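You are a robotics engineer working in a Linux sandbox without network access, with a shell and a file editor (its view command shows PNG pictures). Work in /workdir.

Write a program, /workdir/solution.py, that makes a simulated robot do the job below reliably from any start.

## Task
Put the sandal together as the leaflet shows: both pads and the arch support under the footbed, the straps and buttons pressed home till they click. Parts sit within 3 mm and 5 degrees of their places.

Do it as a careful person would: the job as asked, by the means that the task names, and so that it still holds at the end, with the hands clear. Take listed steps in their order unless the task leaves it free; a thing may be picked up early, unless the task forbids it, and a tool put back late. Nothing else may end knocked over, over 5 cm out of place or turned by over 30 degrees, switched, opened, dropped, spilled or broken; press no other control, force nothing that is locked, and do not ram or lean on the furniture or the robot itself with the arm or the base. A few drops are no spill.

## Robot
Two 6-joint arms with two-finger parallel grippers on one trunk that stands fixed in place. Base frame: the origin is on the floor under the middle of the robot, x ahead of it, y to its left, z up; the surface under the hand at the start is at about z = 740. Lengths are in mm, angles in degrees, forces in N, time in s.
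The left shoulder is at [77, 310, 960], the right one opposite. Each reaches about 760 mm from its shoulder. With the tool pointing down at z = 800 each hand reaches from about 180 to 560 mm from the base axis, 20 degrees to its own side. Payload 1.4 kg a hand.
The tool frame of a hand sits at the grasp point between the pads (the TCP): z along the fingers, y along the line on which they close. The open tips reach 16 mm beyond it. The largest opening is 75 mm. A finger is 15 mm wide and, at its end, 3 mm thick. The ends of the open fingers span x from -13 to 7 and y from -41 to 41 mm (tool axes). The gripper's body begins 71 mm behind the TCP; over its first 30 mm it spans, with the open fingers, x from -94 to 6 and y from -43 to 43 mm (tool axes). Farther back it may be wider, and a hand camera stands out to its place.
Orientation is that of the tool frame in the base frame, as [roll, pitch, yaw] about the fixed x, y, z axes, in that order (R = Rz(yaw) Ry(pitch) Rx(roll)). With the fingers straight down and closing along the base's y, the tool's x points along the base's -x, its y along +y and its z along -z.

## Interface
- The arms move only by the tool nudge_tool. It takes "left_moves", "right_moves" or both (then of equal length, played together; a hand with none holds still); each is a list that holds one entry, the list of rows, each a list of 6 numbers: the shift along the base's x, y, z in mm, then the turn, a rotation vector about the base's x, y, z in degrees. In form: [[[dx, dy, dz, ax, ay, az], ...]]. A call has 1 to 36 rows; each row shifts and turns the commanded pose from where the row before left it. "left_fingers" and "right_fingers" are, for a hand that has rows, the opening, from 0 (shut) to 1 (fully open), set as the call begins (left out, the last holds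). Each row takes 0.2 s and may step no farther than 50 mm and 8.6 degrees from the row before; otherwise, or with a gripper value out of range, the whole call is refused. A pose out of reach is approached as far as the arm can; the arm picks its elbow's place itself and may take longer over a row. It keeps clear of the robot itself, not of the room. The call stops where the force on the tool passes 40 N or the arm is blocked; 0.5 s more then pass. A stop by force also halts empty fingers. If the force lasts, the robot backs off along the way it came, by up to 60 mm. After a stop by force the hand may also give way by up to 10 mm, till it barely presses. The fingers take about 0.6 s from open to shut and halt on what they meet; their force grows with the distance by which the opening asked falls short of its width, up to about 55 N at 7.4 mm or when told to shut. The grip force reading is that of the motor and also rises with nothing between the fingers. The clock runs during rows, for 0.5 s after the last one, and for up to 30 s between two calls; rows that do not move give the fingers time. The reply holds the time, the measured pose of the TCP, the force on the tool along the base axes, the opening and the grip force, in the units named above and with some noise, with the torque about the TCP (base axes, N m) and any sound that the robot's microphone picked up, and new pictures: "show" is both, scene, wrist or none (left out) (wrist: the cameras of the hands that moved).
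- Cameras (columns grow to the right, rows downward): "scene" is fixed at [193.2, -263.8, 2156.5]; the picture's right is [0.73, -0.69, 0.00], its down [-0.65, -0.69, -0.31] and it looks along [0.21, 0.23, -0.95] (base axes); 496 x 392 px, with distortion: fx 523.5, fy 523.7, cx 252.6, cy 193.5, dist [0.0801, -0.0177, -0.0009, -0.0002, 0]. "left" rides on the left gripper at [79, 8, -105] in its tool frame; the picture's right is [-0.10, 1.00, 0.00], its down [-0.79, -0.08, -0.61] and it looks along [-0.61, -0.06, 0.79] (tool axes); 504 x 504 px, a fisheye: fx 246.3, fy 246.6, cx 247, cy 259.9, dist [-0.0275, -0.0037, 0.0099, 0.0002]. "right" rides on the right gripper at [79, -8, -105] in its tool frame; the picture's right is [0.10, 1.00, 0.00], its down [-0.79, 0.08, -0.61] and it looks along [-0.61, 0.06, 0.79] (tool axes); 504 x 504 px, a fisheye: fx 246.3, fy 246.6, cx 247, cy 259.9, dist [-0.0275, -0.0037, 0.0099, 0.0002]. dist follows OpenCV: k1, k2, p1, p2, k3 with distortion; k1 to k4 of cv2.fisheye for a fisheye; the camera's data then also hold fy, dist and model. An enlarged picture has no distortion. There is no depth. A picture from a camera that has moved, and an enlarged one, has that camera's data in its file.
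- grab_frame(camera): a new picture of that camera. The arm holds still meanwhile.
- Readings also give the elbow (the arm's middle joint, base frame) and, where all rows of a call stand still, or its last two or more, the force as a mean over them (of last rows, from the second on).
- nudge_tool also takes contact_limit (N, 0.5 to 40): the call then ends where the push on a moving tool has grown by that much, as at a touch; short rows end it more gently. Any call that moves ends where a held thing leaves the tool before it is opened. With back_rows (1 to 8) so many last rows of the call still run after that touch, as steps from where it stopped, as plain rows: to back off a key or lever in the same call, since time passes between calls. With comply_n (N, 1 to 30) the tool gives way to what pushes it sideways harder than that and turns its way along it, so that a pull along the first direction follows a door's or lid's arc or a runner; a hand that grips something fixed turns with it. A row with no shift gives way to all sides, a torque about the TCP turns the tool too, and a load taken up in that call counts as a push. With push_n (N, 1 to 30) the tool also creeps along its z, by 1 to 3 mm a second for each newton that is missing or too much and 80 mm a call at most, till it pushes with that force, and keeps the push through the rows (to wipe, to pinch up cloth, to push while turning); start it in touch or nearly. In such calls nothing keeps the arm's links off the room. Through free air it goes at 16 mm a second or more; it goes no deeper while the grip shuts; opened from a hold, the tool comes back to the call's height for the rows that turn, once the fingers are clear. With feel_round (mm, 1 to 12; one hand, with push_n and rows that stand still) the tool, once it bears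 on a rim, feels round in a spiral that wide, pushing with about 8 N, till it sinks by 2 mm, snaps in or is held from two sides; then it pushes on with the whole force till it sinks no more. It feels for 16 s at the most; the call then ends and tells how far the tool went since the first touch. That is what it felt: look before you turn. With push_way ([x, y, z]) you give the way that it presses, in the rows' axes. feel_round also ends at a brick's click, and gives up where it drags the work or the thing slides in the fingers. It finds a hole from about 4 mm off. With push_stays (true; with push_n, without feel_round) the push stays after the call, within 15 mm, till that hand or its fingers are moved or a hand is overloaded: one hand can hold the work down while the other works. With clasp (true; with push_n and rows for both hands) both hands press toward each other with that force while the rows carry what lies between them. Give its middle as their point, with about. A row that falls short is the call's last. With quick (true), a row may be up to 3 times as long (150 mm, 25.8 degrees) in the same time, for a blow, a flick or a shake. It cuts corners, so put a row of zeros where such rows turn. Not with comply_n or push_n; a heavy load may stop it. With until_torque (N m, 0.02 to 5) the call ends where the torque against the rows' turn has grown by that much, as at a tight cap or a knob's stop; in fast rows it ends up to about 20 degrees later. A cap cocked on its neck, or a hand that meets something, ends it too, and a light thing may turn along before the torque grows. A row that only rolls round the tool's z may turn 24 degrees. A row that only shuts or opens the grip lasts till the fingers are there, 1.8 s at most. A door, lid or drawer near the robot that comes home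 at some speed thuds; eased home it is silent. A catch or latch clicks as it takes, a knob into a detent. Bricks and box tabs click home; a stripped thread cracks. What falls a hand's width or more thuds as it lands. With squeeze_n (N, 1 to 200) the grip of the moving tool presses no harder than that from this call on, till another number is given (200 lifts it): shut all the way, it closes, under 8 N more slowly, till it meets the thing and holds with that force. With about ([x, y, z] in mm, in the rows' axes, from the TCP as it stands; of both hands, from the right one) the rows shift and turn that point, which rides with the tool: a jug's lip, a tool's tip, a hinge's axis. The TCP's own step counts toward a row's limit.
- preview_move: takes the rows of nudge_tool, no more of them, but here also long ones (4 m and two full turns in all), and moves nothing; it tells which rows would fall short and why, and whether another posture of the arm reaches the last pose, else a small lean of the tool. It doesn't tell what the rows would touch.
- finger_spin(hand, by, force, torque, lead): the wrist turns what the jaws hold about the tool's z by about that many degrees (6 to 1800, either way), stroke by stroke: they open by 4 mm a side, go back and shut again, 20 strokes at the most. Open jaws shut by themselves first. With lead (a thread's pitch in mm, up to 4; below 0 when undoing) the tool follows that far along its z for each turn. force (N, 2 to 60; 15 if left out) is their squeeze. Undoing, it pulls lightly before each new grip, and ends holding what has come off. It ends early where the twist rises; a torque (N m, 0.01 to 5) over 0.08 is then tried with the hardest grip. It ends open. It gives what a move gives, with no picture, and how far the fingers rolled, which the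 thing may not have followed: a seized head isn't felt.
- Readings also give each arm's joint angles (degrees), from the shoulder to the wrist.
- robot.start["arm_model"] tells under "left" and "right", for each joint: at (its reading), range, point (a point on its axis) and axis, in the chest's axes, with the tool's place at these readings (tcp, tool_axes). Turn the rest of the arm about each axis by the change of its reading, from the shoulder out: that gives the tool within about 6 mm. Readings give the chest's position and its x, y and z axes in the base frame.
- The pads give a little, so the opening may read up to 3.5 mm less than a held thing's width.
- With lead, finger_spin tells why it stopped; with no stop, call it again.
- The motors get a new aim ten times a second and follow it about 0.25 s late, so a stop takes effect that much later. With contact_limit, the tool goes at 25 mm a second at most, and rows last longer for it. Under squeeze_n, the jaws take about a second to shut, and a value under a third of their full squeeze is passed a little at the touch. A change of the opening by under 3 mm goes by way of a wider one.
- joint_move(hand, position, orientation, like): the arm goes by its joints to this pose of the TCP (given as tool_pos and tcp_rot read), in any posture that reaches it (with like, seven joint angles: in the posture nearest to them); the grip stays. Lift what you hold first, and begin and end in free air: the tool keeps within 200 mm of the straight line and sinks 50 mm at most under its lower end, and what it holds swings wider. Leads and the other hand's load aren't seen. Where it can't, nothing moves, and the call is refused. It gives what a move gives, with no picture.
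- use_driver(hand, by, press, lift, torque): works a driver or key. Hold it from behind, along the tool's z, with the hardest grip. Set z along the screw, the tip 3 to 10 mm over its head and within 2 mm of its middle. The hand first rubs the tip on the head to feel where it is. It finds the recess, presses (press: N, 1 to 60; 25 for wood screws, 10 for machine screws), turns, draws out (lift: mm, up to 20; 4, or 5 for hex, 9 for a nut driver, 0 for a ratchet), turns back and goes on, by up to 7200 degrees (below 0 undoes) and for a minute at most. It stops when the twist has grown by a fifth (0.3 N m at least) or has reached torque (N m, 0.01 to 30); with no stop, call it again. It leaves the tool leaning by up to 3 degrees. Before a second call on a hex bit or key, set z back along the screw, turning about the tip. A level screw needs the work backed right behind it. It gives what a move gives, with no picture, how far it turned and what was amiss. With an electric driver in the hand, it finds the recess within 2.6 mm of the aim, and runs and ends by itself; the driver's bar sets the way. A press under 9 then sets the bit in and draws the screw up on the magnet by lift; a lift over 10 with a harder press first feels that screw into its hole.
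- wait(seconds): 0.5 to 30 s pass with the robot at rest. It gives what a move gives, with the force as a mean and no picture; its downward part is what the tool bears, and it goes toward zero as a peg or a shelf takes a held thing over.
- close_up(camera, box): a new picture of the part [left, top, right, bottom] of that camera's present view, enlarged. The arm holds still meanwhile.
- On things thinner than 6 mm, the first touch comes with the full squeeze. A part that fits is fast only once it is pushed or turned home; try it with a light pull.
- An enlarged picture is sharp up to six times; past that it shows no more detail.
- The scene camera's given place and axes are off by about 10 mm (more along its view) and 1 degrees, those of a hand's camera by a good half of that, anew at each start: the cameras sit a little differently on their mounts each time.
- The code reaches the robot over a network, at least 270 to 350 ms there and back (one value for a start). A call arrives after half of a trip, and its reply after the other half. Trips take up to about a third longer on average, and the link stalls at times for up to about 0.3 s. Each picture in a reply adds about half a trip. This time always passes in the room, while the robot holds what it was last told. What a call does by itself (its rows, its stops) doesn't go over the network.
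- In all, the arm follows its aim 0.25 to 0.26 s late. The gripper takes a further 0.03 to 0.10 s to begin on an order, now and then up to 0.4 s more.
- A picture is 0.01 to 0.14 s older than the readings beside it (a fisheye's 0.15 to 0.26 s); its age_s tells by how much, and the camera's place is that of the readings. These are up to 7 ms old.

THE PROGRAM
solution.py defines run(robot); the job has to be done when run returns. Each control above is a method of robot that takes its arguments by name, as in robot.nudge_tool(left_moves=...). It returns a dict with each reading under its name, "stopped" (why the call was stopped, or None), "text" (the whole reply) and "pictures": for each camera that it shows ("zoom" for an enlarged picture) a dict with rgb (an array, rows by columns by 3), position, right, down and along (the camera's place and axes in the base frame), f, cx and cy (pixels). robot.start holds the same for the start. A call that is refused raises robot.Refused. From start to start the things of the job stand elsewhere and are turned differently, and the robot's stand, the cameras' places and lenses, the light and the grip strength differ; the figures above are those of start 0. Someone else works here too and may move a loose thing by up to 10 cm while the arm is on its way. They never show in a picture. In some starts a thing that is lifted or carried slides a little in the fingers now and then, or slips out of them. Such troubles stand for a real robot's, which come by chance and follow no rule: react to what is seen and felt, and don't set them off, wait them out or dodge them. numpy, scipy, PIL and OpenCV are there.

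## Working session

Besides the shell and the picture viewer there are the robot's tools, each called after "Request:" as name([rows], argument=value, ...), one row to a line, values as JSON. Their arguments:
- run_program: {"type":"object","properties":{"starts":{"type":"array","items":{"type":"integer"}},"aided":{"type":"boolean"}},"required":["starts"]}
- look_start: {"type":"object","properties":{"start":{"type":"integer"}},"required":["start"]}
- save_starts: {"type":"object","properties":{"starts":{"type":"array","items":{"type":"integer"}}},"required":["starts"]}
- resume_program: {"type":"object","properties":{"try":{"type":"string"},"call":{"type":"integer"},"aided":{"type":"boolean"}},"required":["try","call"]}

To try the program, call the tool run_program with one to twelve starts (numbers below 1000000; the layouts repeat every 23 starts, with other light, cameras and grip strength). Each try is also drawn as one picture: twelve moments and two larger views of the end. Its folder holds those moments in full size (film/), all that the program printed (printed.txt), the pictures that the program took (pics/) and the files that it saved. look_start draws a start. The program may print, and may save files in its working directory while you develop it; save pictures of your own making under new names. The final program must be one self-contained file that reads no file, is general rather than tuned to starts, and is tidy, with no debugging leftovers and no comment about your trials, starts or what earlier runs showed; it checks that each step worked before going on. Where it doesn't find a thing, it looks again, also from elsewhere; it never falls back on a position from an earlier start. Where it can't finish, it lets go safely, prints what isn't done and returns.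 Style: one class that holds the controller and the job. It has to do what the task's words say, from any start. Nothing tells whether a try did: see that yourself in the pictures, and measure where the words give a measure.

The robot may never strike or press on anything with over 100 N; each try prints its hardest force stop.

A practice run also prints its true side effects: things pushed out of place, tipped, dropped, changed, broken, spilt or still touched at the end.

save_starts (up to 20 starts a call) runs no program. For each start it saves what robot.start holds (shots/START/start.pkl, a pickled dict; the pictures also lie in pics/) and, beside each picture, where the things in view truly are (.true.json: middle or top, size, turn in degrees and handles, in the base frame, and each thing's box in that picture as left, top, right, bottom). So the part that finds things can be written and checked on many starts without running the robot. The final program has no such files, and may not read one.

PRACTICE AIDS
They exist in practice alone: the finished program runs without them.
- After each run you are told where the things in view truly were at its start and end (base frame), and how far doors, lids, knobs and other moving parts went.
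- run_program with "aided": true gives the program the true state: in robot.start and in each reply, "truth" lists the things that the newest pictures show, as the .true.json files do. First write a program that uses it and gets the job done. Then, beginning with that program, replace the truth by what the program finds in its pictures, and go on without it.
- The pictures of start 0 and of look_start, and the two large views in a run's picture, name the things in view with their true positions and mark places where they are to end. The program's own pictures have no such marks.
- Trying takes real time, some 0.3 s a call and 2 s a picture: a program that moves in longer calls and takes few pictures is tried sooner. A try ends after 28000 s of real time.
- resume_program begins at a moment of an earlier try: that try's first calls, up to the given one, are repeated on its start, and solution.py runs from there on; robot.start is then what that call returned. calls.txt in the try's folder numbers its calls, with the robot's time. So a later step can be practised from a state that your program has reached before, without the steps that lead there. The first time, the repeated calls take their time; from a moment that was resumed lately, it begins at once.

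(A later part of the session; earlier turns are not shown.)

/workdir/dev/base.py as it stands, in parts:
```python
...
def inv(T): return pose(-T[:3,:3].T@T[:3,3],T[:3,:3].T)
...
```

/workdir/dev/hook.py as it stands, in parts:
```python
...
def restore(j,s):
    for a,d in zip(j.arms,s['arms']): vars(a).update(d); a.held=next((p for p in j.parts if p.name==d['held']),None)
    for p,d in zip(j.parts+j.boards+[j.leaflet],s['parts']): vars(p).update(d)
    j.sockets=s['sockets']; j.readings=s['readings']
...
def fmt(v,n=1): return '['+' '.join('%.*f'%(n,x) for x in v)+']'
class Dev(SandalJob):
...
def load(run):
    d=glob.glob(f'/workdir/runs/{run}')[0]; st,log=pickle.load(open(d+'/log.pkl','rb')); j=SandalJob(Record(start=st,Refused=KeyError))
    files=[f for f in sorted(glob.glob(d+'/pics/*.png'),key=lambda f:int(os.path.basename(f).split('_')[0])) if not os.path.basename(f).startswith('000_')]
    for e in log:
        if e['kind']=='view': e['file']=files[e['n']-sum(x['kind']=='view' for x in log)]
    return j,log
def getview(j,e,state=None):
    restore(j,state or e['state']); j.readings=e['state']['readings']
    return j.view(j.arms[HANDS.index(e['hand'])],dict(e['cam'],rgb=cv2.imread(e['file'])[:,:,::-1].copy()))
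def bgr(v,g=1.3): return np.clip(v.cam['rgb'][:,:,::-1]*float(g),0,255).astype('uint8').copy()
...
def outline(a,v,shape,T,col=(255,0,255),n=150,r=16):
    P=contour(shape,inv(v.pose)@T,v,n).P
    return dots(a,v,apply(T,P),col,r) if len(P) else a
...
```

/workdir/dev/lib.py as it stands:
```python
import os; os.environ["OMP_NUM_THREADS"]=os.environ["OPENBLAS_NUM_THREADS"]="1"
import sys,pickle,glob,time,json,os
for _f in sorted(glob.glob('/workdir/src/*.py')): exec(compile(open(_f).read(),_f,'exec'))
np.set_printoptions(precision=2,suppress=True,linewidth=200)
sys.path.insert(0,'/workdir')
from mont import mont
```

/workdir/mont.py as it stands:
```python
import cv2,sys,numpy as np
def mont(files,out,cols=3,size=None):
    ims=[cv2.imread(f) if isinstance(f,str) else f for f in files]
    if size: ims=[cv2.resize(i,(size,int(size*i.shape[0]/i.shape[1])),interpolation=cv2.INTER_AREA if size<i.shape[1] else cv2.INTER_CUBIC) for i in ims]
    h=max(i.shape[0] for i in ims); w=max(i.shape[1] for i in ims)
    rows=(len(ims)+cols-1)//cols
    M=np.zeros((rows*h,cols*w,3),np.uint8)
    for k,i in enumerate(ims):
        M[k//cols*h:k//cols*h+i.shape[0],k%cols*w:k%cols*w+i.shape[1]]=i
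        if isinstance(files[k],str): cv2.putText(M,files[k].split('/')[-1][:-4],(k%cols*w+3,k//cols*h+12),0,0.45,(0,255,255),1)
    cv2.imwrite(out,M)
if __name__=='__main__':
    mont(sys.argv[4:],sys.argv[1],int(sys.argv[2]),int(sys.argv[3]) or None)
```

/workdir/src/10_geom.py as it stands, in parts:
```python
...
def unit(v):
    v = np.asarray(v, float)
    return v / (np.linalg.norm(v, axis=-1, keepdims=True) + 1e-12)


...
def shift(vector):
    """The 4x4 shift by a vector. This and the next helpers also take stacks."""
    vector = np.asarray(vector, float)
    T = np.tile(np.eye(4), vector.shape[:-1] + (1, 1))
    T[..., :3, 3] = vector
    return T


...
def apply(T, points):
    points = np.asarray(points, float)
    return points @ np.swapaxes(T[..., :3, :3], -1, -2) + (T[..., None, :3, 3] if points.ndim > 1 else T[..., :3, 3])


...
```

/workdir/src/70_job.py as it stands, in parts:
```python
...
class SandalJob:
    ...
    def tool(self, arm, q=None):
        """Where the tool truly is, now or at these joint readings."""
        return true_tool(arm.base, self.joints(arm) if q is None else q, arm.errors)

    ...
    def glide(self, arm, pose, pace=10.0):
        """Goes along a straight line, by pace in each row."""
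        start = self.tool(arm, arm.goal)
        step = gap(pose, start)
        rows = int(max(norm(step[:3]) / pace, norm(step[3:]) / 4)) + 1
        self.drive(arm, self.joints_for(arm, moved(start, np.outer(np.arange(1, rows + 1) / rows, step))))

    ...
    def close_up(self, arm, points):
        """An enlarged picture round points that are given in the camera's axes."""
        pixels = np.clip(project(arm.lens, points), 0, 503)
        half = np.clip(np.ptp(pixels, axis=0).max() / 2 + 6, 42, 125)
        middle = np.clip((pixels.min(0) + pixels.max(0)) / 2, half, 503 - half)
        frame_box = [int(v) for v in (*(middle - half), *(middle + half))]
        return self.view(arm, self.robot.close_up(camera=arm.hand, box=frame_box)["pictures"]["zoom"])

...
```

Request:
run_program(starts=[161,170,171,173,185,188,179,181], aided=true)

```text
start 161: the program ran to its end; ended at 1184 s after 494 calls; force stops 0; side effects: none; picture: runs/022_start161/film.png
truly, at the start (base frame, mm): sandal outsole middle [620.0, -55.0, 749.0], turned -93.0 degrees; heel pad middle [669.0, 268.0, 756.0], turned -96.0 degrees; ball pad middle [475.0, 54.0, 747.0], turned -180.0 degrees; arch support middle [499.0, 393.0, 756.0], turned -149.0 degrees; footbed middle [591.0, 300.0, 758.0], turned -93.0 degrees; instep strap middle [492.0, -323.0, 792.0], turned -166.0 degrees; middle strap middle [475.0, -85.0, 776.0], turned 164.0 degrees; toe strap middle [695.0, -385.0, 766.0], turned -178.0 degrees; strap button middle [483.0, -243.0, 755.0], turned 9.0 degrees; strap button middle [458.0, -178.0, 746.0], turned -131.0 degrees; strap board middle [530.0, -357.0, 750.0], turned -92.0 degrees; footbed board middle [536.0, 305.0, 744.0], turned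 -95.0 degrees
truly, at the end (base frame, mm): sandal outsole middle [508.0, -84.0, 749.0], turned 136.0 degrees; footbed middle [508.0, -84.0, 761.0], turned 135.0 degrees; instep strap middle [492.0, -323.0, 792.0], turned -166.0 degrees; middle strap middle [423.0, -422.0, 785.0], turned 1.0 degrees; toe strap middle [695.0, -385.0, 766.0], turned -178.0 degrees; strap button middle [483.0, -243.0, 755.0], turned 9.0 degrees; strap button middle [458.0, -178.0, 746.0], turned -131.0 degrees; strap board middle [530.0, -357.0, 750.0], turned -92.0 degrees; footbed board middle [536.0, 305.0, 744.0], turned -95.0 degrees
Setback: the outsole is not where it was seen.
Setback: the outsole is not where it was seen.
Setback: the outsole is not where it was seen.
Setback: no hand reaches the toe strap.
Setback: no hand reaches the toe strap.
Setback: no hand reaches the toe strap.
Not done: toe strap, middle strap, instep strap, button of the middle strap, button of the instep strap

start 170: the program ran to its end; ended at 1226 s after 535 calls; force stops 0; side effects: none; picture: runs/022_start170/film.png
truly, at the start (base frame, mm): sandal outsole middle [482.0, -126.0, 749.0], turned 91.0 degrees; heel pad middle [334.0, 4.0, 747.0], turned -15.0 degrees; ball pad middle [448.0, 449.0, 747.0], turned 84.0 degrees; arch support middle [487.0, 59.0, 754.0], turned -127.0 degrees; footbed middle [635.0, 177.0, 757.0], turned -106.0 degrees; instep strap middle [683.0, -321.0, 783.0], turned -144.0 degrees; middle strap middle [526.0, -545.0, 780.0], turned 140.0 degrees; toe strap middle [652.0, -163.0, 766.0], turned 50.0 degrees; strap button middle [557.0, -461.0, 755.0], turned 57.0 degrees; strap button middle [434.0, -402.0, 755.0], turned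 155.0 degrees; strap board middle [507.0, -415.0, 750.0], turned -91.0 degrees; footbed board middle [488.0, 208.0, 744.0], turned -90.0 degrees
truly, at the end (base frame, mm): sandal outsole middle [487.0, -123.0, 749.0], turned 91.0 degrees; ball pad middle [485.0, -65.0, 753.0], turned -18.0 degrees; arch support middle [495.0, -138.0, 753.0], turned 92.0 degrees; footbed middle [487.0, -124.0, 761.0], turned 91.0 degrees; instep strap middle [683.0, -321.0, 783.0], turned -144.0 degrees; middle strap middle [526.0, -545.0, 780.0], turned 140.0 degrees; toe strap middle [483.0, -39.0, 776.0], turned 91.0 degrees; strap button middle [557.0, -461.0, 755.0], turned 57.0 degrees; strap button middle [434.0, -402.0, 755.0], turned 155.0 degrees; footbed board middle [488.0, 208.0, 744.0], turned -90.0 degrees; strap board middle [507.0, -415.0, 750.0], turned -91.0 degrees
Setback: the ball pad is not where it was seen.
Setback: the arch support does not sit in its place.
Setback: no hand reaches the arch support.
Setback: no hand reaches the arch support.
Setback: no hand reaches the arch support.
Setback: the middle strap is not where it was seen.
Not done: middle strap, instep strap, button of the middle strap, button of the instep strap

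start 171: the program ran to its end; ended at 1405 s after 626 calls; force stops 1, the hardest at 40 N; side effects: none; picture: runs/022_start171/film.png
truly, at the start (base frame, mm): sandal outsole middle [386.0, -260.0, 749.0], turned -42.0 degrees; heel pad middle [433.0, -66.0, 756.0], turned -162.0 degrees; ball pad middle [424.0, 55.0, 756.0], turned 10.0 degrees; arch support middle [563.0, -237.0, 747.0], turned -171.0 degrees; footbed middle [627.0, -49.0, 758.0], turned 95.0 degrees; instep strap middle [114.0, -503.0, 792.0], turned -136.0 degrees; middle strap middle [291.0, -80.0, 776.0], turned 126.0 degrees; toe strap middle [326.0, -550.0, 751.0], turned -29.0 degrees; strap button middle [284.0, -361.0, 746.0], turned 39.0 degrees; strap button middle [187.0, -192.0, 746.0], turned -41.0 degrees; strap board middle [116.0, -427.0, 750.0], turned -132.0 degrees; sandal leaflet middle [579.0, -489.0, 873.0], turned -134.0 degrees
truly, at the end (base frame, mm): sandal outsole middle [382.0, -257.0, 749.0], turned -41.0 degrees; footbed middle [383.0, -257.0, 761.0], turned -41.0 degrees; instep strap middle [374.0, -260.0, 792.0], turned -41.0 degrees; middle strap middle [411.0, -284.0, 785.0], turned 139.0 degrees; toe strap middle [447.0, -311.0, 776.0], turned -41.0 degrees; strap button middle [284.0, -361.0, 746.0], turned 39.0 degrees; strap button middle [187.0, -192.0, 746.0], turned -41.0 degrees; strap board middle [116.0, -427.0, 750.0], turned -132.0 degrees; sandal leaflet middle [579.0, -489.0, 873.0], turned -134.0 degrees
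Setback: the arch support does not go into its place.
Setback: stopped in row 4 (right hand): the force on the tool passed its limit at 40 N (the readings are from after the stop); the commanded pose is now the measured one.
Setback: the ball pad is not where it was seen.
Setback: the toe strap is not where it was seen.
Setback: the button of the middle strap is not where it was seen.
Setback: the outsole is not where it was seen.
Not done: button of the middle strap, button of the instep strap

start 173: the program ran to its end; ended at 1291 s after 586 calls; force stops 0; side effects: none; picture: runs/022_start173/film.png
truly, at the start (base frame, mm): sandal outsole middle [630.0, -1.0, 749.0], turned 92.0 degrees; heel pad middle [406.0, -9.0, 747.0], turned -123.0 degrees; ball pad middle [400.0, 385.0, 756.0], turned 113.0 degrees; arch support middle [360.0, 462.0, 755.0], turned 109.0 degrees; footbed middle [534.0, 347.0, 758.0], turned 100.0 degrees; instep strap middle [449.0, -465.0, 783.0], turned -94.0 degrees; middle strap middle [457.0, -379.0, 785.0], turned 80.0 degrees; toe strap middle [439.0, -260.0, 775.0], turned -168.0 degrees; strap button middle [531.0, 79.0, 746.0], turned -78.0 degrees; strap button middle [520.0, -324.0, 755.0], turned -16.0 degrees; strap board middle [483.0, -314.0, 750.0], turned -91.0 degrees; footbed board middle [517.0, 355.0, 744.0], turned -75.0 degrees
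truly, at the end (base frame, mm): sandal outsole middle [482.0, -82.0, 749.0], turned 1.0 degrees; footbed middle [482.0, -81.0, 761.0], turned 1.0 degrees; instep strap middle [478.0, -90.0, 792.0], turned 1.0 degrees; middle strap middle [522.0, -83.0, 785.0], turned 1.0 degrees; toe strap middle [566.0, -79.0, 776.0], turned 1.0 degrees; strap button middle [458.0, -35.0, 746.0], turned 41.0 degrees; strap button middle [520.0, -324.0, 755.0], turned -16.0 degrees; strap board middle [483.0, -314.0, 750.0], turned -91.0 degrees; footbed board middle [517.0, 355.0, 744.0], turned -75.0 degrees
Setback: the outsole is not where it was seen.
Setback: the outsole is not where it was seen.
Setback: the outsole is not where it was seen.
Setback: the button of the middle strap does not go into its place.
Setback: the outsole is not where it was seen.
Setback: the outsole is not where it was seen.
Not done: button of the middle strap, button of the instep strap

start 185: the program ran to its end; ended at 921 s after 388 calls; force stops 0; side effects: none; picture: runs/022_start185/film.png
truly, at the start (base frame, mm): sandal outsole middle [542.0, -188.0, 749.0], turned -102.0 degrees; heel pad middle [270.0, -112.0, 747.0], turned -152.0 degrees; ball pad middle [319.0, 10.0, 756.0], turned -40.0 degrees; arch support middle [404.0, -100.0, 747.0], turned 15.0 degrees; footbed middle [368.0, 226.0, 758.0], turned -5.0 degrees; instep strap middle [442.0, -660.0, 757.0], turned 118.0 degrees; middle strap middle [366.0, -549.0, 785.0], turned -2.0 degrees; toe strap middle [293.0, -242.0, 766.0], turned 137.0 degrees; strap button middle [262.0, -544.0, 755.0], turned 29.0 degrees; strap button middle [221.0, -572.0, 746.0], turned -179.0 degrees; strap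 board middle [395.0, -517.0, 750.0], turned -88.0 degrees; footbed board middle [444.0, 126.0, 744.0], turned -84.0 degrees
truly, at the end (base frame, mm): sandal outsole middle [542.0, -188.0, 749.0], turned -102.0 degrees; heel pad middle [562.0, -101.0, 753.0], turned 107.0 degrees; ball pad middle [530.0, -245.0, 753.0], turned 134.0 degrees; arch support middle [537.0, -171.0, 753.0], turned -102.0 degrees; footbed middle [412.0, 127.0, 758.0], turned -120.0 degrees; instep strap middle [442.0, -660.0, 757.0], turned 118.0 degrees; middle strap middle [366.0, -549.0, 785.0], turned -2.0 degrees; toe strap middle [293.0, -242.0, 766.0], turned 137.0 degrees; strap button middle [262.0, -544.0, 755.0], turned 29.0 degrees; strap button middle [221.0, -572.0, 746.0], turned -179.0 degrees; footbed board middle [444.0, 126.0, 744.0], turned -84.0 degrees; strap board middle [395.0, -517.0, 750.0], turned -88.0 degrees
Setback: the outsole is not where it was seen.
Setback: the arch support does not sit in its place.
Setback: no hand reaches the arch support.
Setback: no hand reaches the arch support.
Setback: no hand reaches the arch support.
Setback: no hand reaches the arch support.
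Not done: arch support, footbed, toe strap, middle strap, instep strap, button of the middle strap, button of the instep strap

start 188: the program ran to its end; ended at 1036 s after 452 calls; force stops 0; side effects: none; picture: runs/022_start188/film.png
truly, at the start (base frame, mm): sandal outsole middle [463.0, -162.0, 749.0], turned -12.0 degrees; heel pad middle [429.0, 2.0, 747.0], turned 74.0 degrees; ball pad middle [390.0, 355.0, 754.0], turned 42.0 degrees; arch support middle [318.0, 111.0, 756.0], turned 96.0 degrees; footbed middle [499.0, 234.0, 758.0], turned -86.0 degrees; instep strap middle [258.0, -226.0, 783.0], turned -147.0 degrees; middle strap middle [310.0, -381.0, 760.0], turned -30.0 degrees; toe strap middle [523.0, -492.0, 771.0], turned -17.0 degrees; strap button middle [291.0, -544.0, 755.0], turned 178.0 degrees; strap button middle [424.0, -487.0, 755.0], turned -58.0 degrees; strap board middle [388.0, -412.0, 750.0], turned -90.0 degrees; footbed board middle [388.0, 208.0, 744.0], turned -90.0 degrees
truly, at the end (base frame, mm): sandal outsole middle [347.0, -92.0, 749.0], turned 120.0 degrees; heel pad middle [391.0, -169.0, 753.0], turned -139.0 degrees; ball pad middle [317.0, -43.0, 753.0], turned 104.0 degrees; arch support middle [361.0, -102.0, 753.0], turned -60.0 degrees; footbed middle [499.0, 233.0, 758.0], turned -86.0 degrees; instep strap middle [258.0, -226.0, 783.0], turned -147.0 degrees; middle strap middle [310.0, -381.0, 760.0], turned -138.0 degrees; toe strap middle [523.0, -492.0, 771.0], turned -17.0 degrees; strap button middle [291.0, -544.0, 755.0], turned 178.0 degrees; strap button middle [424.0, -487.0, 755.0], turned -58.0 degrees; strap board middle [388.0, -412.0, 750.0],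 turned -90.0 degrees; footbed board middle [388.0, 208.0, 744.0], turned -90.0 degrees
Setback: the arch support does not go into its place.
Setback: the ball pad does not sit in its place.
Setback: no hand reaches the ball pad.
Setback: no hand reaches the ball pad.
Setback: no hand reaches the ball pad.
Setback: no hand reaches the ball pad.
Not done: ball pad, footbed, toe strap, middle strap, instep strap, button of the middle strap, button of the instep strap

start 179: the program ran to its end; ended at 1465 s after 671 calls; force stops 0; side effects: none; picture: runs/022_start179/film.png
truly, at the start (base frame, mm): sandal outsole middle [585.0, 0.0, 749.0], turned -89.0 degrees; heel pad middle [386.0, 519.0, 747.0], turned -80.0 degrees; ball pad middle [409.0, 163.0, 756.0], turned -22.0 degrees; arch support middle [502.0, 414.0, 756.0], turned -29.0 degrees; footbed middle [620.0, 291.0, 758.0], turned 86.0 degrees; instep strap middle [635.0, -291.0, 758.0], turned 175.0 degrees; middle strap middle [477.0, -180.0, 780.0], turned 164.0 degrees; toe strap middle [439.0, -450.0, 771.0], turned -108.0 degrees; strap button middle [417.0, -69.0, 746.0], turned 2.0 degrees; strap button middle [340.0, -242.0, 751.0], turned 69.0 degrees; footbed board middle [482.0, 298.0, 744.0], turned -89.0 degrees; strap board middle [482.0, -309.0, 750.0], turned -95.0 degrees
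truly, at the end (base frame, mm): sandal outsole middle [475.0, 35.0, 749.0], turned -30.0 degrees; footbed middle [475.0, 35.0, 761.0], turned -31.0 degrees; instep strap middle [468.0, 31.0, 792.0], turned -31.0 degrees; middle strap middle [509.0, 14.0, 785.0], turned 150.0 degrees; toe strap middle [549.0, -5.0, 776.0], turned -30.0 degrees; strap button middle [509.0, 14.0, 822.0], turned -41.0 degrees; strap button middle [323.0, -217.0, 746.0], turned 77.0 degrees; strap board middle [482.0, -309.0, 750.0], turned -95.0 degrees; footbed board middle [482.0, 298.0, 744.0], turned -89.0 degrees
Setback: the outsole is not where it was seen.
Setback: the outsole is not where it was seen.
Setback: the arch support does not go into its place.
Setback: the button of the instep strap is not where it was seen.
Setback: the outsole is not where it was seen.
Setback: the outsole is not where it was seen.
Not done: button of the instep strap

start 181: the program ran to its end; ended at 805 s after 330 calls; force stops 0; side effects: none; picture: runs/022_start181/film.png
truly, at the start (base frame, mm): sandal outsole middle [446.0, -59.0, 749.0], turned -78.0 degrees; heel pad middle [288.0, -27.0, 747.0], turned -165.0 degrees; ball pad middle [446.0, 306.0, 756.0], turned 116.0 degrees; arch support middle [474.0, 227.0, 751.0], turned 96.0 degrees; footbed middle [345.0, 303.0, 758.0], turned 93.0 degrees; instep strap middle [255.0, -410.0, 792.0], turned -36.0 degrees; middle strap middle [506.0, -272.0, 776.0], turned 166.0 degrees; toe strap middle [268.0, -236.0, 771.0], turned -39.0 degrees; strap button middle [485.0, -392.0, 751.0], turned 127.0 degrees; strap button middle [190.0, -383.0, 751.0], turned -17.0 degrees; footbed board middle [320.0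, 303.0, 744.0], turned -90.0 degrees; strap board middle [338.0, -362.0, 750.0], turned -90.0 degrees; sandal leaflet middle [660.0, -33.0, 873.0], turned -87.0 degrees
truly, at the end (base frame, mm): sandal outsole middle [446.0, -59.0, 749.0], turned -78.0 degrees; heel pad middle [428.0, 27.0, 753.0], turned -124.0 degrees; ball pad middle [446.0, 306.0, 756.0], turned 116.0 degrees; arch support middle [177.0, 96.0, 751.0], turned 108.0 degrees; footbed middle [345.0, 303.0, 758.0], turned 93.0 degrees; instep strap middle [255.0, -410.0, 792.0], turned -36.0 degrees; middle strap middle [506.0, -272.0, 776.0], turned 166.0 degrees; toe strap middle [268.0, -236.0, 771.0], turned -39.0 degrees; strap button middle [485.0, -392.0, 751.0], turned 127.0 degrees; strap button middle [190.0, -383.0, 751.0], turned -17.0 degrees; footbed board middle [320.0, 303.0, 744.0], turned -90.0 degrees; strap board middle [338.0, -362.0, 750.0], turned -90.0 degrees
Setback: the arch support does not sit in its place.
Setback: the arch support is not where it was seen.
Setback: no hand reaches the arch support.
Setback: the arch support is not where it was seen.
Setback: the arch support is not where it was seen.
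Setback: the arch support is not where it was seen.
Not done: arch support, ball pad, footbed, toe strap, middle strap, instep strap, button of the middle strap, button of the instep strap
```

```bash
cd /workdir/runs; cat > ../dev/n.sh <<'E'
#!/bin/bash
# n.sh RUN LO HI [pattern]
awk -v lo=$2 -v hi=$3 '{n=substr($1,2)+0; if(n>=lo&&n<=hi) print}' /workdir/runs/*$1/notes.txt | grep -E "${4:-.}" | grep -v -E "${5:- find }" | sed 's/share=/s/; s/ -0\.0/ 0/g; s/ 0\.0/ 0/g' | cut -c1-125
E
chmod +x ../dev/n.sh; for s in 161 173 179 171 185; do echo == $s; ../dev/n.sh 022_start$s 0 999 "outs" "find|survey|grip|place"; done
```

```text
== 161
#40 outs work [498 -84 740] cost=80.56 stay=343.75
#60 outs work [498 -84 740] cost=52.56 stay=342.40
#65 outs locate d[2.4 -0.4 -4.2 0.6 -1.1 0.4] tilt 0 s0.93
#65 outs plan  hand=0 k=0 cost=inf ease=inf skew=8.70
#65 outs pull  cost=3.06
#69 outs pregrasp d[1.1 0.1 -3.5 -0.4 0.3 0.1] tilt 0 s0.53
#72 outs hooked  way=[-67. -20.   0.]
#79 outs locate d[-2.2 -0.1 4.0 0 -0.1 -4.8] tilt 0 s0.06
#114 outs work [498 -84 740] cost=52.92 stay=197.83
#119 outs locate d[2.8 0.3 -3.9 0.5 -1.0 0.4] tilt 0 s0.91
#119 outs plan  hand=1 k=499 cost=75.23 ease=22.32 skew=10.51
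#119 outs pull  cost=2.77
#123 outs pregrasp d[1.9 -0.3 -1.9 -0.4 0.6 -0.3] tilt 1 s0.90
#126 outs hooked  way=[-67. -21.   0.]
#133 outs locate d[0.2 -0.1 3.0 -0.1 -0.1 -1.4] tilt 0 s0.05
#168 outs work [498 -84 740] cost=52.41 stay=184.91
#173 outs locate d[2.9 0.1 -4.1 0.6 -1.1 0.6] tilt 0 s0.92
#173 outs plan  hand=1 k=503 cost=66.19 ease=13.77 skew=6.81
#173 outs pull  cost=2.90
#177 outs pregrasp d[1.2 0.5 -2.7 -0.5 0.2 -0.2] tilt 1 s0.59
#180 outs hooked  way=[-45.   2.   0.]
#187 outs locate d[1.2 -3.9 0.4 0 -0.1 -1.9] tilt 0 s0.09
#222 outs work [498 -84 740] cost=52.63 stay=101.53
#226 outs locate d[2.9 1.4 -5.0 -0.1 -1.2 0.1] tilt 0 s0.94
#226 outs plan  hand=1 k=502 cost=61.44 ease=8.81 skew=2.45
#229 outs pregrasp d[2.3 1.2 -2.9 -0.4 0.8 0.2] tilt 1 s0.85
#233 outs closed w 68.2 off=[ 0.7  2.   0.2  0.2 -0.1 -0.1] opening=75.00
#240 outs down [1.5 -3.5 -3.0 -1.1 -0.7 -0.2] F[-6 -3 8]
#246 outs locate d[-1.1 -1.5 -3.6 1.1 0.7 -0.1] tilt 0 s0.95
#440 outs work [498 -36 740] cost=19.30 stay=23.71
#444 outs locate d[1.2 0.2 -4.6 2.7 -4.6 -0.3] tilt 0 s0.77
#483 outs work [498 -36 740] cost=19.30 stay=23.74
#487 outs locate d[0.4 -0.1 -3.8 2.7 -4.6 -0.3] tilt 0 s0.79
== 173
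#40 outs work [474 36 740] cost=21.68 stay=553.27
#45 outs locate d[4.1 0.5 -4.2 -0.3 -1.7 -0.3] tilt 0 s0.96
#45 outs plan  hand=0 k=0 cost=inf ease=inf skew=8.70
#45 outs pull  cost=6.19
#49 outs pregrasp d[-0.3 -0.9 -5.3 -0.7 0.2 -0.4] tilt 1 s0.93
#52 outs hooked  way=[-100.   -2.    0.]
#59 outs locate d[2.5 3.8 0.5 0.1 0.1 5.8] tilt 0 s0.09
#94 outs work [474 36 740] cost=20.98 stay=542.62
#99 outs locate d[4.7 0.8 -7.0 0.2 -2.0 0.1] tilt 0 s0.93
#99 outs plan  hand=0 k=0 cost=inf ease=inf skew=8.70
#99 outs pull  cost=6.71
#103 outs pregrasp d[1.2 -0.4 -3.7 -0.6 0 -0.3] tilt 1 s0.93
#106 outs hooked  way=[-70.   0.   0.]
#113 outs locate d[-0.1 2.6 -5.8 0 0 -0.5] tilt 0 s0.06
#148 outs work [474 36 740] cost=21.48 stay=298.23
#153 outs locate d[5.0 -0.3 -6.5 0.5 -2.2 0.2] tilt 0 s0.93
#153 outs plan  hand=1 k=324 cost=40.02 ease=16.05 skew=9.28
#153 outs pull  cost=6.68
#157 outs pregrasp d[1.0 0.2 -4.3 -0.3 0.4 -0.3] tilt 1 s0.93
#160 outs hooked  way=[-45.   1.   0.]
#168 outs locate d[1.9 2.6 -1.6 0.1 0 2.9] tilt 0 s0.08
#202 outs work [474 -12 740] cost=25.81 stay=119.18
#207 outs locate d[4.5 -1.0 -5.6 0.7 -1.6 0.1] tilt 0 s0.94
#207 outs plan  hand=1 k=61 cost=48.04 ease=8.31 skew=3.01
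#211 outs pregrasp d[1.1 3.7 -2.3 -0.6 0.2 -0.1] tilt 1 s0.75
#215 outs closed w 67.3 off=[ 0.2 -0.6 -0.4 -0.1  0.3 -0.1] opening=75.00
#222 outs down [0.6 -1.4 0.8 -0.5 -0.4 0] F[4 4 -2]
#228 outs locate d[-0.6 -0.4 -2.4 0.5 0.7 -0.1] tilt 0 s0.99
#539 outs work [498 108 740] cost=5.08 stay=8.63
#544 outs locate d[-0.1 -1.9 1.8 9.2 -1.8 1.0] tilt 0 s0.15
#578 outs work [498 108 740] cost=5.08 stay=7.36
#583 outs locate d[0.4 -2.0 -1.5 -4.3 -2.3 2.2] tilt 0 s0.17
== 179
#40 outs work [474 12 740] cost=49.66 stay=164.42
#45 outs locate d[2.1 0.1 -3.5 0.4 -1.3 0.2] tilt 0 s0.93
#45 outs plan  hand=0 k=76 cost=69.99 ease=18.89 skew=7.25
#45 outs pull  cost=3.71
#48 outs pregrasp d[-1.0 -2.4 -1.0 0.1 0.7 -0.2] tilt 1 s0.90
#51 outs hooked  way=[-67.  22.   0.]
#58 outs locate d[2.5 1.8 0.1 0 0 9.9] tilt 0 s0.09
#92 outs work [474 12 740] cost=46.68 stay=85.65
#97 outs locate d[2.7 1.4 -2.6 0.1 -1.8 0] tilt 0 s0.92
#97 outs plan  hand=0 k=76 cost=64.75 ease=13.65 skew=7.25
#97 outs pull  cost=3.47
#100 outs pregrasp d[-0.7 -2.5 -1.2 0 0.8 -0.3] tilt 1 s0.89
#103 outs hooked  way=[-43.  14.   0.]
#110 outs locate d[5.5 2.8 -6.7 0 0.1 -1.4] tilt 0 s0.09
#144 outs work [474 12 740] cost=46.81 stay=76.30
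#149 outs locate d[1.8 0.4 -2.4 -0.2 -1.7 -0.2] tilt 0 s0.94
#149 outs plan  hand=0 k=76 cost=61.47 ease=10.38 skew=7.25
#152 outs pregrasp d[-0.4 -2.1 -0.7 0.5 0.3 -0.2] tilt 1 s0.76
#156 outs closed w 68.2 off=[-0.7  0.3  0.8 -0.2 -0.1 -0.1] opening=75.00
#163 outs down [-0.3 0.3 1.8 0.2 0.1 0.2] F[2 -1 -4]
#170 outs locate d[2.1 -0.4 -0.5 -0.4 -0.1 -0.3] tilt 0 s0.99
#322 outs work [474 12 740] cost=47.55 stay=155.91
#327 outs locate d[3.6 -0.6 -4.0 0.2 -1.2 -0.4] tilt 0 s0.97
#327 outs plan  hand=0 k=211 cost=53.16 ease=2.47 skew=2.47
#330 outs pregrasp d[-1.2 -1.7 1.3 0.6 0.3 -0.2] tilt 0 s0.83
#334 outs closed w 68.1 off=[-0.8  0.  -0.3  0.3  0.2  0.1] opening=75.00
#341 outs down [1.4 -0.1 0.2 0.2 -0.3 0.1] F[-6 5 7]
#348 outs locate d[0.5 1.4 -0.4 -0.4 0.3 0] tilt 0 s0.98
#624 outs work [402 -12 740] cost=0.00 stay=5.06
#629 outs locate d[-3.5 -2.8 -0.7 11.5 -10.2 -7.2] tilt 0 s0.13
#663 outs work [402 -12 740] cost=0.00 stay=5.06
#668 outs locate d[-3.5 2.7 1.1 12.8 -10.6 -0.2] tilt 0 s0.14
== 171
#40 outs work [402 -276 740] cost=32.55 stay=34.87
#44 outs locate d[1.1 0.8 -0.4 -0.1 -0.6 0.3] tilt 0 s0.92
#180 outs work [402 -276 740] cost=31.28 stay=34.36
#184 outs locate d[1.7 -0.8 -0.5 -0.3 -0.8 0.1] tilt 0 s0.89
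#247 outs work [402 -276 740] cost=31.31 stay=34.43
#251 outs locate d[1.6 -0.8 -0.2 -0.2 -0.8 0.1] tilt 0 s0.92
#321 outs work [402 -276 740] cost=31.19 stay=34.28
#325 outs locate d[1.6 -1.0 0.1 -0.4 -1.0 0.2] tilt 0 s0.85
#452 outs work [378 -252 740] cost=16.61 stay=17.60
#456 outs locate d[0.7 -0.4 0.4 0.8 -0.9 0.2] tilt 0 s0.79
#619 outs work [354 -204 740] cost=0.55 stay=3.07
#623 outs locate d[-1.2 -0.8 -3.5 17.1 -24.5 -3.4] tilt 0 s0.15
== 185
#40 outs work [474 -228 740] cost=28.98 stay=37.62
#44 outs locate d[2.1 0.1 -1.1 -0.1 -0.8 0.1] tilt 0 s0.97
#205 outs work [474 -228 740] cost=17.94 stay=22.09
#209 outs locate d[1.8 0.5 0.7 0 -0.3 0.1] tilt 0 s0.90
#248 outs work [450 -84 740] cost=20.42 stay=29.28
#252 outs locate d[2.0 0.3 0.1 0.1 -0.4 0] tilt 0 s0.88
#291 outs work [450 -84 740] cost=20.48 stay=29.23
#295 outs locate d[1.7 0.1 0.8 -0.2 -0.5 0] tilt 0 s0.91
#334 outs work [450 -84 740] cost=20.31 stay=29.26
#338 outs locate d[1.5 0.5 1.1 0.2 -0.1 0.1] tilt 0 s0.88
#377 outs work [450 -84 740] cost=20.31 stay=29.19
#381 outs locate d[2.2 0 0.4 -0.4 -0.5 -0.1] tilt 0 s0.89
```

```bash
cd /workdir && cat > dev/t_pull.py <<'E'
exec(open('/workdir/dev/hook.py').read())
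ims=[]
for run in sys.argv[1:]:
    j,log=load(run)
    for i,e in enumerate(log):
        if e['kind']=='hooked':
            restore(j,e['state']); arm=next(a for a in j.arms if not a.parked); pre=[x for x in log[:i] if x['kind']=='pregrasp'][-1]; P=pre['found']['pose']; part=next(p for p in j.parts if p.name==e['part'])
            tr=lambda it:next(([t['centre'],t['yaw']] for x in it if x['kind']=='call' for t in (x['reply'].get('truth') or []) if part.name in t['name'] and 'board' not in t['name']),None)
            print(run,e['call'],'way',e['found']['way'],'before',tr(log[:i][::-1]),'after',tr([x for x in log[i:] if x['call']>e['call']+3]))
            for x in [x for x in log if x['kind']=='call' and e['call']<=x['call']<=e['call']+3]:
                j.readings=x['reply']; T=inv(P)@j.tool(arm); print('   tip',fmt(apply(T,(0,0,16))),'z',fmt(T[:3,2],2),'y',fmt(T[:3,1],2),'F',x['reply'][arm.hand+'_force'])
            v=getview(j,[x for x in log[:i] if x['kind']=='view'][-1]); a=bgr(v,1.8); ims.append(outline(a,v,part.shape,P,n=200))
mont(ims[:6],'/workdir/pics/a.png',3,500)
E
python dev/t_pull.py 022_start161 022_start173 022_start179 022_start170 022_start171
```

```text
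022_start161 72 way [-67. -20.   0.] before [[620.0, -55.0, 749.0], -93.0] after [[610.0, -56.0, 749.0], -92.0]
   tip [6.4 -22.9 16.0] z [0.18 0.67 -0.72] y [-0.97 0.25 -0.00] F [-12.0, -5.0, 6.3]
   tip [32.0 -94.8 16.2] z [0.18 0.68 -0.71] y [-0.97 0.26 -0.00] F [5.9, 4.7, -2.4]
   tip [28.9 -84.9 15.5] z [0.18 0.68 -0.71] y [-0.97 0.26 0.00] F [-5.8, -3.1, 1.8]
   tip [28.0 -82.3 51.1] z [0.18 0.69 -0.71] y [-0.97 0.26 0.01] F [0.7, 0.5, -4.0]
022_start161 126 way [-67. -21.   0.] before [[610.0, -56.0, 749.0], -92.0] after [[597.0, -59.0, 749.0], -91.0]
   tip [7.3 -22.6 13.0] z [0.18 0.67 -0.72] y [-0.18 -0.70 -0.69] F [-9.0, -7.2, 3.4]
   tip [35.3 -97.1 12.9] z [0.19 0.68 -0.71] y [-0.18 -0.69 -0.70] F [6.0, 4.5, -4.8]
   tip [33.1 -90.8 12.0] z [0.19 0.68 -0.71] y [-0.18 -0.69 -0.70] F [-5.0, -5.7, 3.6]
   tip [33.8 -91.9 47.2] z [0.19 0.68 -0.71] y [-0.18 -0.69 -0.70] F [2.3, 3.0, -3.1]
022_start161 180 way [-45.   2.   0.] before [[597.0, -59.0, 749.0], -91.0] after [[588.0, -58.0, 749.0], -91.0]
   tip [6.2 -24.2 16.4] z [0.35 0.60 -0.72] y [-0.87 0.50 -0.01] F [-9.1, -5.9, 3.5]
   tip [4.6 -75.8 20.5] z [0.35 0.61 -0.71] y [-0.87 0.50 0.00] F [5.1, 4.0, -2.8]
   tip [3.5 -67.2 23.7] z [0.35 0.62 -0.70] y [-0.86 0.50 0.01] F [-6.8, -5.8, 2.3]
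   tip [4.6 -68.1 61.9] z [0.35 0.62 -0.70] y [-0.86 0.50 0.01] F [5.7, 4.8, -3.1]
022_start173 52 way [-100.   -2.    0.] before [[630.0, -1.0, 749.0], 92.0] after [[613.0, -3.0, 749.0], 90.0]
   tip [7.3 7.2 12.9] z [0.18 -0.67 -0.72] y [-0.19 0.70 -0.69] F [-9.5, -5.4, 3.7]
   tip [5.9 116.0 12.0] z [0.17 -0.67 -0.73] y [-0.19 0.70 -0.69] F [6.4, 5.4, -5.0]
   tip [4.1 108.4 12.3] z [0.17 -0.67 -0.72] y [-0.18 0.70 -0.69] F [-4.6, -4.6, 5.0]
   tip [2.2 107.3 48.8] z [0.17 -0.67 -0.72] y [-0.18 0.70 -0.69] F [5.1, 5.2, -4.5]
022_start173 106 way [-70.   0.   0.] before [[613.0, -3.0, 749.0], 90.0] after [[599.0, -4.0, 749.0], 89.0]
   tip [7.0 7.3 12.8] z [0.18 -0.67 -0.72] y [-0.19 0.69 -0.69] F [-8.7, -6.1, 3.5]
   tip [7.0 86.1 12.3] z [0.18 -0.67 -0.72] y [-0.19 0.70 -0.69] F [6.0, 5.3, -5.2]
   tip [6.5 77.5 12.7] z [0.18 -0.67 -0.72] y [-0.19 0.69 -0.69] F [-5.0, -4.8, 3.5]
   tip [6.5 76.7 49.0] z [0.18 -0.67 -0.72] y [-0.19 0.69 -0.70] F [2.0, 2.9, -3.9]
022_start173 160 way [-45.   1.   0.] before [[599.0, -4.0, 749.0], 89.0] after [[586.0, -5.0, 749.0], 87.0]
   tip [6.1 7.7 12.6] z [-0.00 -0.69 -0.72] y [-0.01 0.72 -0.69] F [-9.1, -7.5, 3.4]
   tip [6.0 57.9 16.3] z [-0.00 -0.71 -0.70] y [0.00 0.70 -0.71] F [4.1, 3.7, -2.7]
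   tip [5.0 50.6 16.6] z [-0.01 -0.72 -0.70] y [-0.00 0.70 -0.72] F [-8.4, -6.1, 4.0]
   tip [4.5 50.1 51.8] z [-0.01 -0.72 -0.70] y [0.00 0.70 -0.72] F [5.2, 6.6, -3.7]
022_start179 51 way [-67.  22.   0.] before [[585.0, 0.0, 749.0], -89.0] after [[575.0, 3.0, 749.0], -89.0]
   tip [7.2 -21.2 13.7] z [0.21 0.37 -0.91] y [-0.45 -0.79 -0.42] F [-8.6, 4.7, 2.0]
   tip [-20.3 -95.5 13.6] z [0.21 0.37 -0.91] y [-0.45 -0.79 -0.42] F [6.7, -3.5, -2.9]
   tip [-19.5 -88.0 14.7] z [0.21 0.37 -0.90] y [-0.45 -0.79 -0.43] F [-6.1, 3.8, 2.0]
   tip [-21.8 -87.0 50.4] z [0.20 0.38 -0.90] y [-0.44 -0.79 -0.43] F [0.3, -0.9, -3.9]
022_start179 103 way [-43.  14.   0.] before [[575.0, 3.0, 749.0], -89.0] after [[565.0, 6.0, 749.0], -90.0]
   tip [6.1 -23.0 13.2] z [0.21 0.37 -0.91] y [-0.45 -0.78 -0.42] F [-8.8, 5.0, 2.9]
   tip [-8.9 -63.6 19.7] z [0.23 0.40 -0.89] y [-0.43 -0.77 -0.46] F [8.0, -3.9, -2.4]
   tip [-7.8 -54.8 20.4] z [0.23 0.41 -0.88] y [-0.42 -0.77 -0.47] F [-7.8, 4.2, 3.0]
   tip [-8.6 -54.0 57.1] z [0.23 0.42 -0.88] y [-0.42 -0.77 -0.48] F [0.8, -0.3, -4.7]
022_start179 409 way [-92.  39.   0.] before [[620.0, 291.0, 758.0], 86.0] after [[532.0, 329.0, 758.0], 90.0]
   tip [6.6 -68.2 7.3] z [-0.18 -0.67 -0.72] y [0.19 0.69 -0.69] F [-11.2, -1.7, 3.0]
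   tip [42.9 32.4 7.4] z [-0.18 -0.68 -0.72] y [0.19 0.69 -0.70] F [7.5, 0.9, -4.0]
   tip [39.9 24.6 8.3] z [-0.17 -0.67 -0.72] y [0.20 0.69 -0.70] F [-5.8, -1.6, 3.2]
   tip [40.5 24.2 44.9] z [-0.17 -0.68 -0.72] y [0.20 0.69 -0.70] F [0.3, 0.8, -5.0]
022_start170 433 way [-43.  13.   0.] before [[635.0, 177.0, 757.0], -106.0] after [[593.0, 190.0, 758.0], -106.0]
   tip [7.4 54.7 6.2] z [0.00 0.69 -0.72] y [-0.00 0.72 0.69] F [-11.4, 3.5, 2.4]
   tip [7.0 9.1 5.7] z [-0.00 0.72 -0.70] y [-0.00 0.70 0.72] F [7.1, -1.9, -2.3]
   tip [7.1 16.7 7.4] z [-0.00 0.71 -0.70] y [-0.00 0.70 0.71] F [-6.5, 3.0, 2.3]
   tip [8.7 11.8 43.5] z [-0.00 0.72 -0.70] y [-0.00 0.70 0.72] F [-0.2, 0.2, -4.3]
022_start171 366 way [-91. -42.   0.] before [[627.0, -49.0, 758.0], 95.0] after [[531.0, -92.0, 758.0], 95.0]
   tip [6.0 -68.0 7.8] z [0.34 -0.60 -0.72] y [-0.36 0.63 -0.69] F [-12.0, -6.0, 3.3]
   tip [-30.7 33.6 8.6] z [0.34 -0.61 -0.72] y [-0.36 0.62 -0.69] F [6.8, 2.6, -5.6]
   tip [-26.2 25.6 10.5] z [0.34 -0.61 -0.72] y [-0.35 0.62 -0.70] F [-6.6, -2.7, 3.0]
   tip [-25.2 25.5 46.9] z [0.34 -0.61 -0.71] y [-0.35 0.62 -0.70] F [3.1, 0.6, -5.7]
```

```bash
cd /workdir && cat dev/ex.py; cat > solution.py <<'E'
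exec(open('/workdir/dev/hook.py').read())
def run(robot):
    _,log=load('022_start173'); st=pickle.load(open('/workdir/runs/022_start173/log.pkl','rb'))[0]
    cur=robot.start; robot.start=st; j=Dev(robot)
    i,e=next((i,e) for i,e in enumerate(log) if e['kind']=='hooked'); restore(j,e['state']); arm=next(a for a in j.arms if not a.parked)
    P=[x for x in log[:i] if x['kind']=='pregrasp'][-1]['found']['pose']; way=unit(e['found']['way']); T0=j.tool(arm)
    for d in (10,16,20,24,28,32,36,42,48,54):
        j.glide(arm,shift(way*d)@T0,3)
        r=robot.close_up(camera=arm.hand,box=[150,150,350,350]); T=inv(P)@j.tool(arm)
        print(d,fmt(apply(T,(0,0,16))),j.readings[arm.hand+'_force'],[(t['centre'],t['yaw'],t['tilt']) for t in r['truth'] if 'outsole' in t['name']])
E
```

```text
import sys,pickle,glob,cv2,numpy as np
sys.path.insert(0,'/workdir')
from mont import mont
def zooms(run,tag=None):
    L=pickle.load(open(f'/workdir/runs/{run}/log.pkl','rb'))['log']
    return [(i,e) for i,e in enumerate(L) if e['name']=='close_up' and (tag is None or e['tag']==tag)]
def im(run,i,e):
    a=e['r']['pictures']['zoom']['rgb'][:,:,::-1].copy(); cv2.putText(a,f'{run[-2:]}:{i}',(3,14),0,0.5,(0,255,255),1); return a
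if __name__=='__main__':
    mont([im(r,i,e) for r in sys.argv[4].split(',') for t in sys.argv[5:] for i,e in zooms(r,t)],sys.argv[1],int(sys.argv[2]),int(sys.argv[3]) or None)
from base import *
def rectify(p,F,x0,x1,y0,y1,s,C=None,g=1,grid=10):
    xs=np.arange(x0,x1,1/s); ys=np.arange(y1,y0,-1/s); X,Y=np.meshgrid(xs,ys)
    P=apply(inv(campose(p) if C is None else C)@F,np.c_[X.ravel(),Y.ravel(),0*X.ravel()])
    u=project(p,P).astype('float32').reshape(*X.shape,2)
    a=cv2.remap(np.clip(p['rgb'][:,:,::-1]*float(g),0,255).astype('uint8'),u[...,0],u[...,1],cv2.INTER_CUBIC)
    if grid:
        for x in range(x0//grid*grid,x1,grid):
            for y in range(y0//grid*grid,y1,grid): cv2.circle(a,(int((x-x0)*s),int((y1-y)*s)),2 if x%50==0 and y%50==0 else 1,(0,255,255) if x and y else (0,0,255),-1)
    return a
```

Request:
resume_program(try="022_start173", call=52, aided=true)

```text
start 173: the program ran to its end; ended at 165 s after 20 calls; force stops 0; side effects: none; picture: runs/023_start173/film.png
truly, at the start (base frame, mm): sandal outsole middle [630.0, -1.0, 749.0], turned 92.0 degrees; heel pad middle [406.0, -9.0, 747.0], turned -123.0 degrees; ball pad middle [400.0, 385.0, 756.0], turned 113.0 degrees; arch support middle [360.0, 462.0, 755.0], turned 109.0 degrees; footbed middle [534.0, 347.0, 758.0], turned 100.0 degrees; instep strap middle [449.0, -465.0, 783.0], turned -94.0 degrees; middle strap middle [457.0, -379.0, 785.0], turned 80.0 degrees; toe strap middle [439.0, -260.0, 775.0], turned -168.0 degrees; strap button middle [531.0, 79.0, 746.0], turned -78.0 degrees; strap button middle [520.0, -324.0, 755.0], turned -16.0 degrees; strap board middle [483.0, -314.0, 750.0], turned -91.0 degrees; footbed board middle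 [517.0, 355.0, 744.0], turned -75.0 degrees
truly, at the end (base frame, mm): sandal outsole middle [616.0, -3.0, 749.0], turned 90.0 degrees; heel pad middle [406.0, -9.0, 747.0], turned -123.0 degrees; ball pad middle [400.0, 385.0, 756.0], turned 113.0 degrees; arch support middle [360.0, 462.0, 755.0], turned 109.0 degrees; footbed middle [534.0, 347.0, 758.0], turned 100.0 degrees; instep strap middle [449.0, -465.0, 783.0], turned -94.0 degrees; middle strap middle [457.0, -379.0, 785.0], turned 80.0 degrees; toe strap middle [439.0, -260.0, 775.0], turned -168.0 degrees; strap button middle [531.0, 79.0, 746.0], turned -78.0 degrees; strap button middle [520.0, -324.0, 755.0], turned -16.0 degrees; sandal leaflet middle [833.0, 42.0, 873.0], turned -93.0 degrees; strap board middle [483.0, -314.0, 750.0], turned -91.0 degrees; footbed board middle [517.0, 355.0, 744.0], turned -75.0 degrees
10 [9.6 14.6 15.1] [9.4, 5.9, -3.8] [([630.0, -1.0, 749.0], 92.0, 0)]
16 [9.1 19.9 16.7] [9.4, 5.2, -4.5] [([628.0, -2.0, 749.0], 92.0, 0)]
20 [9.0 23.2 17.7] [9.3, 5.6, -3.9] [([626.0, -2.0, 749.0], 91.0, 0)]
24 [9.1 26.2 18.3] [9.1, 6.4, -4.2] [([624.0, -2.0, 749.0], 91.0, 0)]
28 [8.7 29.9 19.2] [8.8, 5.3, -4.0] [([622.0, -3.0, 749.0], 91.0, 0)]
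32 [9.2 32.7 19.8] [9.3, 4.3, -4.4] [([620.0, -3.0, 749.0], 90.0, 0)]
36 [9.1 36.5 20.8] [9.4, 4.3, -2.9] [([618.0, -3.0, 749.0], 90.0, 0)]
42 [10.2 42.6 21.5] [6.9, 4.5, -1.6] [([616.0, -3.0, 749.0], 90.0, 0)]
48 [9.6 48.7 21.3] [6.4, 4.0, -1.4] [([616.0, -3.0, 749.0], 90.0, 0)]
54 [7.7 57.5 17.0] [6.3, 4.9, -4.9] [([616.0, -3.0, 749.0], 90.0, 0)]
```

```bash
cd /workdir/runs && ../dev/n.sh 022_start173 470 545 . "XXX" | grep -v -E "grip|place"; ../dev/n.sh 022_start171 575 625 . XXX | grep -v -E "grip|place"; ../dev/n.sh 022_start179 580 630 . XXX | grep -v -E "grip|place"
```

```text
#473 bmid aim [1.7 1.9 -3.3 -0.2 0.4 0.3] s0.83
#476 bmid ready [-0.6 0.8 7.6 0.4 0.3 0] F[-1 -1 2]
#477 bmid touch [1.0 -1.2 5.4 -0.5 -0.4 -0.1] F[-6 -1 10]
#482 bmid aim [2.0 0.9 -3.8 -0.1 0.5 0.2] s0.86
#485 bmid ready [-0.2 1.1 7.8 0.3 0 -0.1] F[-0 -1 3]
#486 bmid touch [1.4 -1.3 6.2 -0.6 -0.9 -0.2] F[-6 -2 8]
#491 bmid aim [2.2 1.0 -3.9 -0.2 0.5 0.1] s0.82
#494 bmid ready [-0.4 0.8 7.3 0.4 0.2 0] F[2 1 6]
#495 bmid touch [0.8 -1.5 6.3 -0.6 -0.6 -0.1] F[-9 -4 8]
#503 bmid down [68.0 -76.0 93.8 2.7 -1.6 34.9] F[-0 -0 3]
     #504  thud
#539 foot find  score=0.11 at=[475. -89. 751.]
#539 bmid find  score=0.47 at=[448. -40. 748.]
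#539 bins find  score=0.43 at=[ 509. -325.  747.]
#539 outs survey 
#539 outs work [498 108 740] cost=5.08 stay=8.63
#544 outs locate d[-0.1 -1.9 1.8 9.2 -1.8 1.0] tilt 0 s0.15
#575 inst check  off=1.63 step=[ 0.6 -0.2 -1.1 -0.6  0.1  0.1] s0.98 work=0.64
#580 bmid locate d[4.0 1.4 0.8 10.8 -8.1 161.2] tilt 1 s0.88
#580 bmid plan  hand=1 k=31 cost=2.87 ease=2.31 skew=0.00
#584 bmid pregrasp d[0.0 0 0 0 0 0] tilt 1 s0.00
#619 foot find  score=0.12 at=[ 361. -269.  748.]
#619 bmid find  score=0.58 at=[ 173. -194.  741.]
#619 bins find  score=0.57 at=[ 270. -364.  745.]
#619 outs survey 
#619 outs work [354 -204 740] cost=0.55 stay=3.07
#623 outs locate d[-1.2 -0.8 -3.5 17.1 -24.5 -3.4] tilt 0 s0.15
     #580  snap
#580 bmid pushed [0.5 -6.0 -7.7 -0.9 0.3 149.6] F[-1 0 20]
#584 bmid check  off=2.52 step=[ 1.1 -0.6 -1.3 -2.7 -3.7 -1.9] s0.88 work=0.90
#589 bins locate d[-0.5 -2.7 -3.0 -133.0 1.7 115.5] tilt 93 s0.20
#624 foot find  score=0.11 at=[469.  28. 755.]
#624 bins find  score=0.38 at=[ 326. -212.  744.]
#624 outs survey 
#624 outs work [402 -12 740] cost=0.00 stay=5.06
#629 outs locate d[-3.5 -2.8 -0.7 11.5 -10.2 -7.2] tilt 0 s0.13
```

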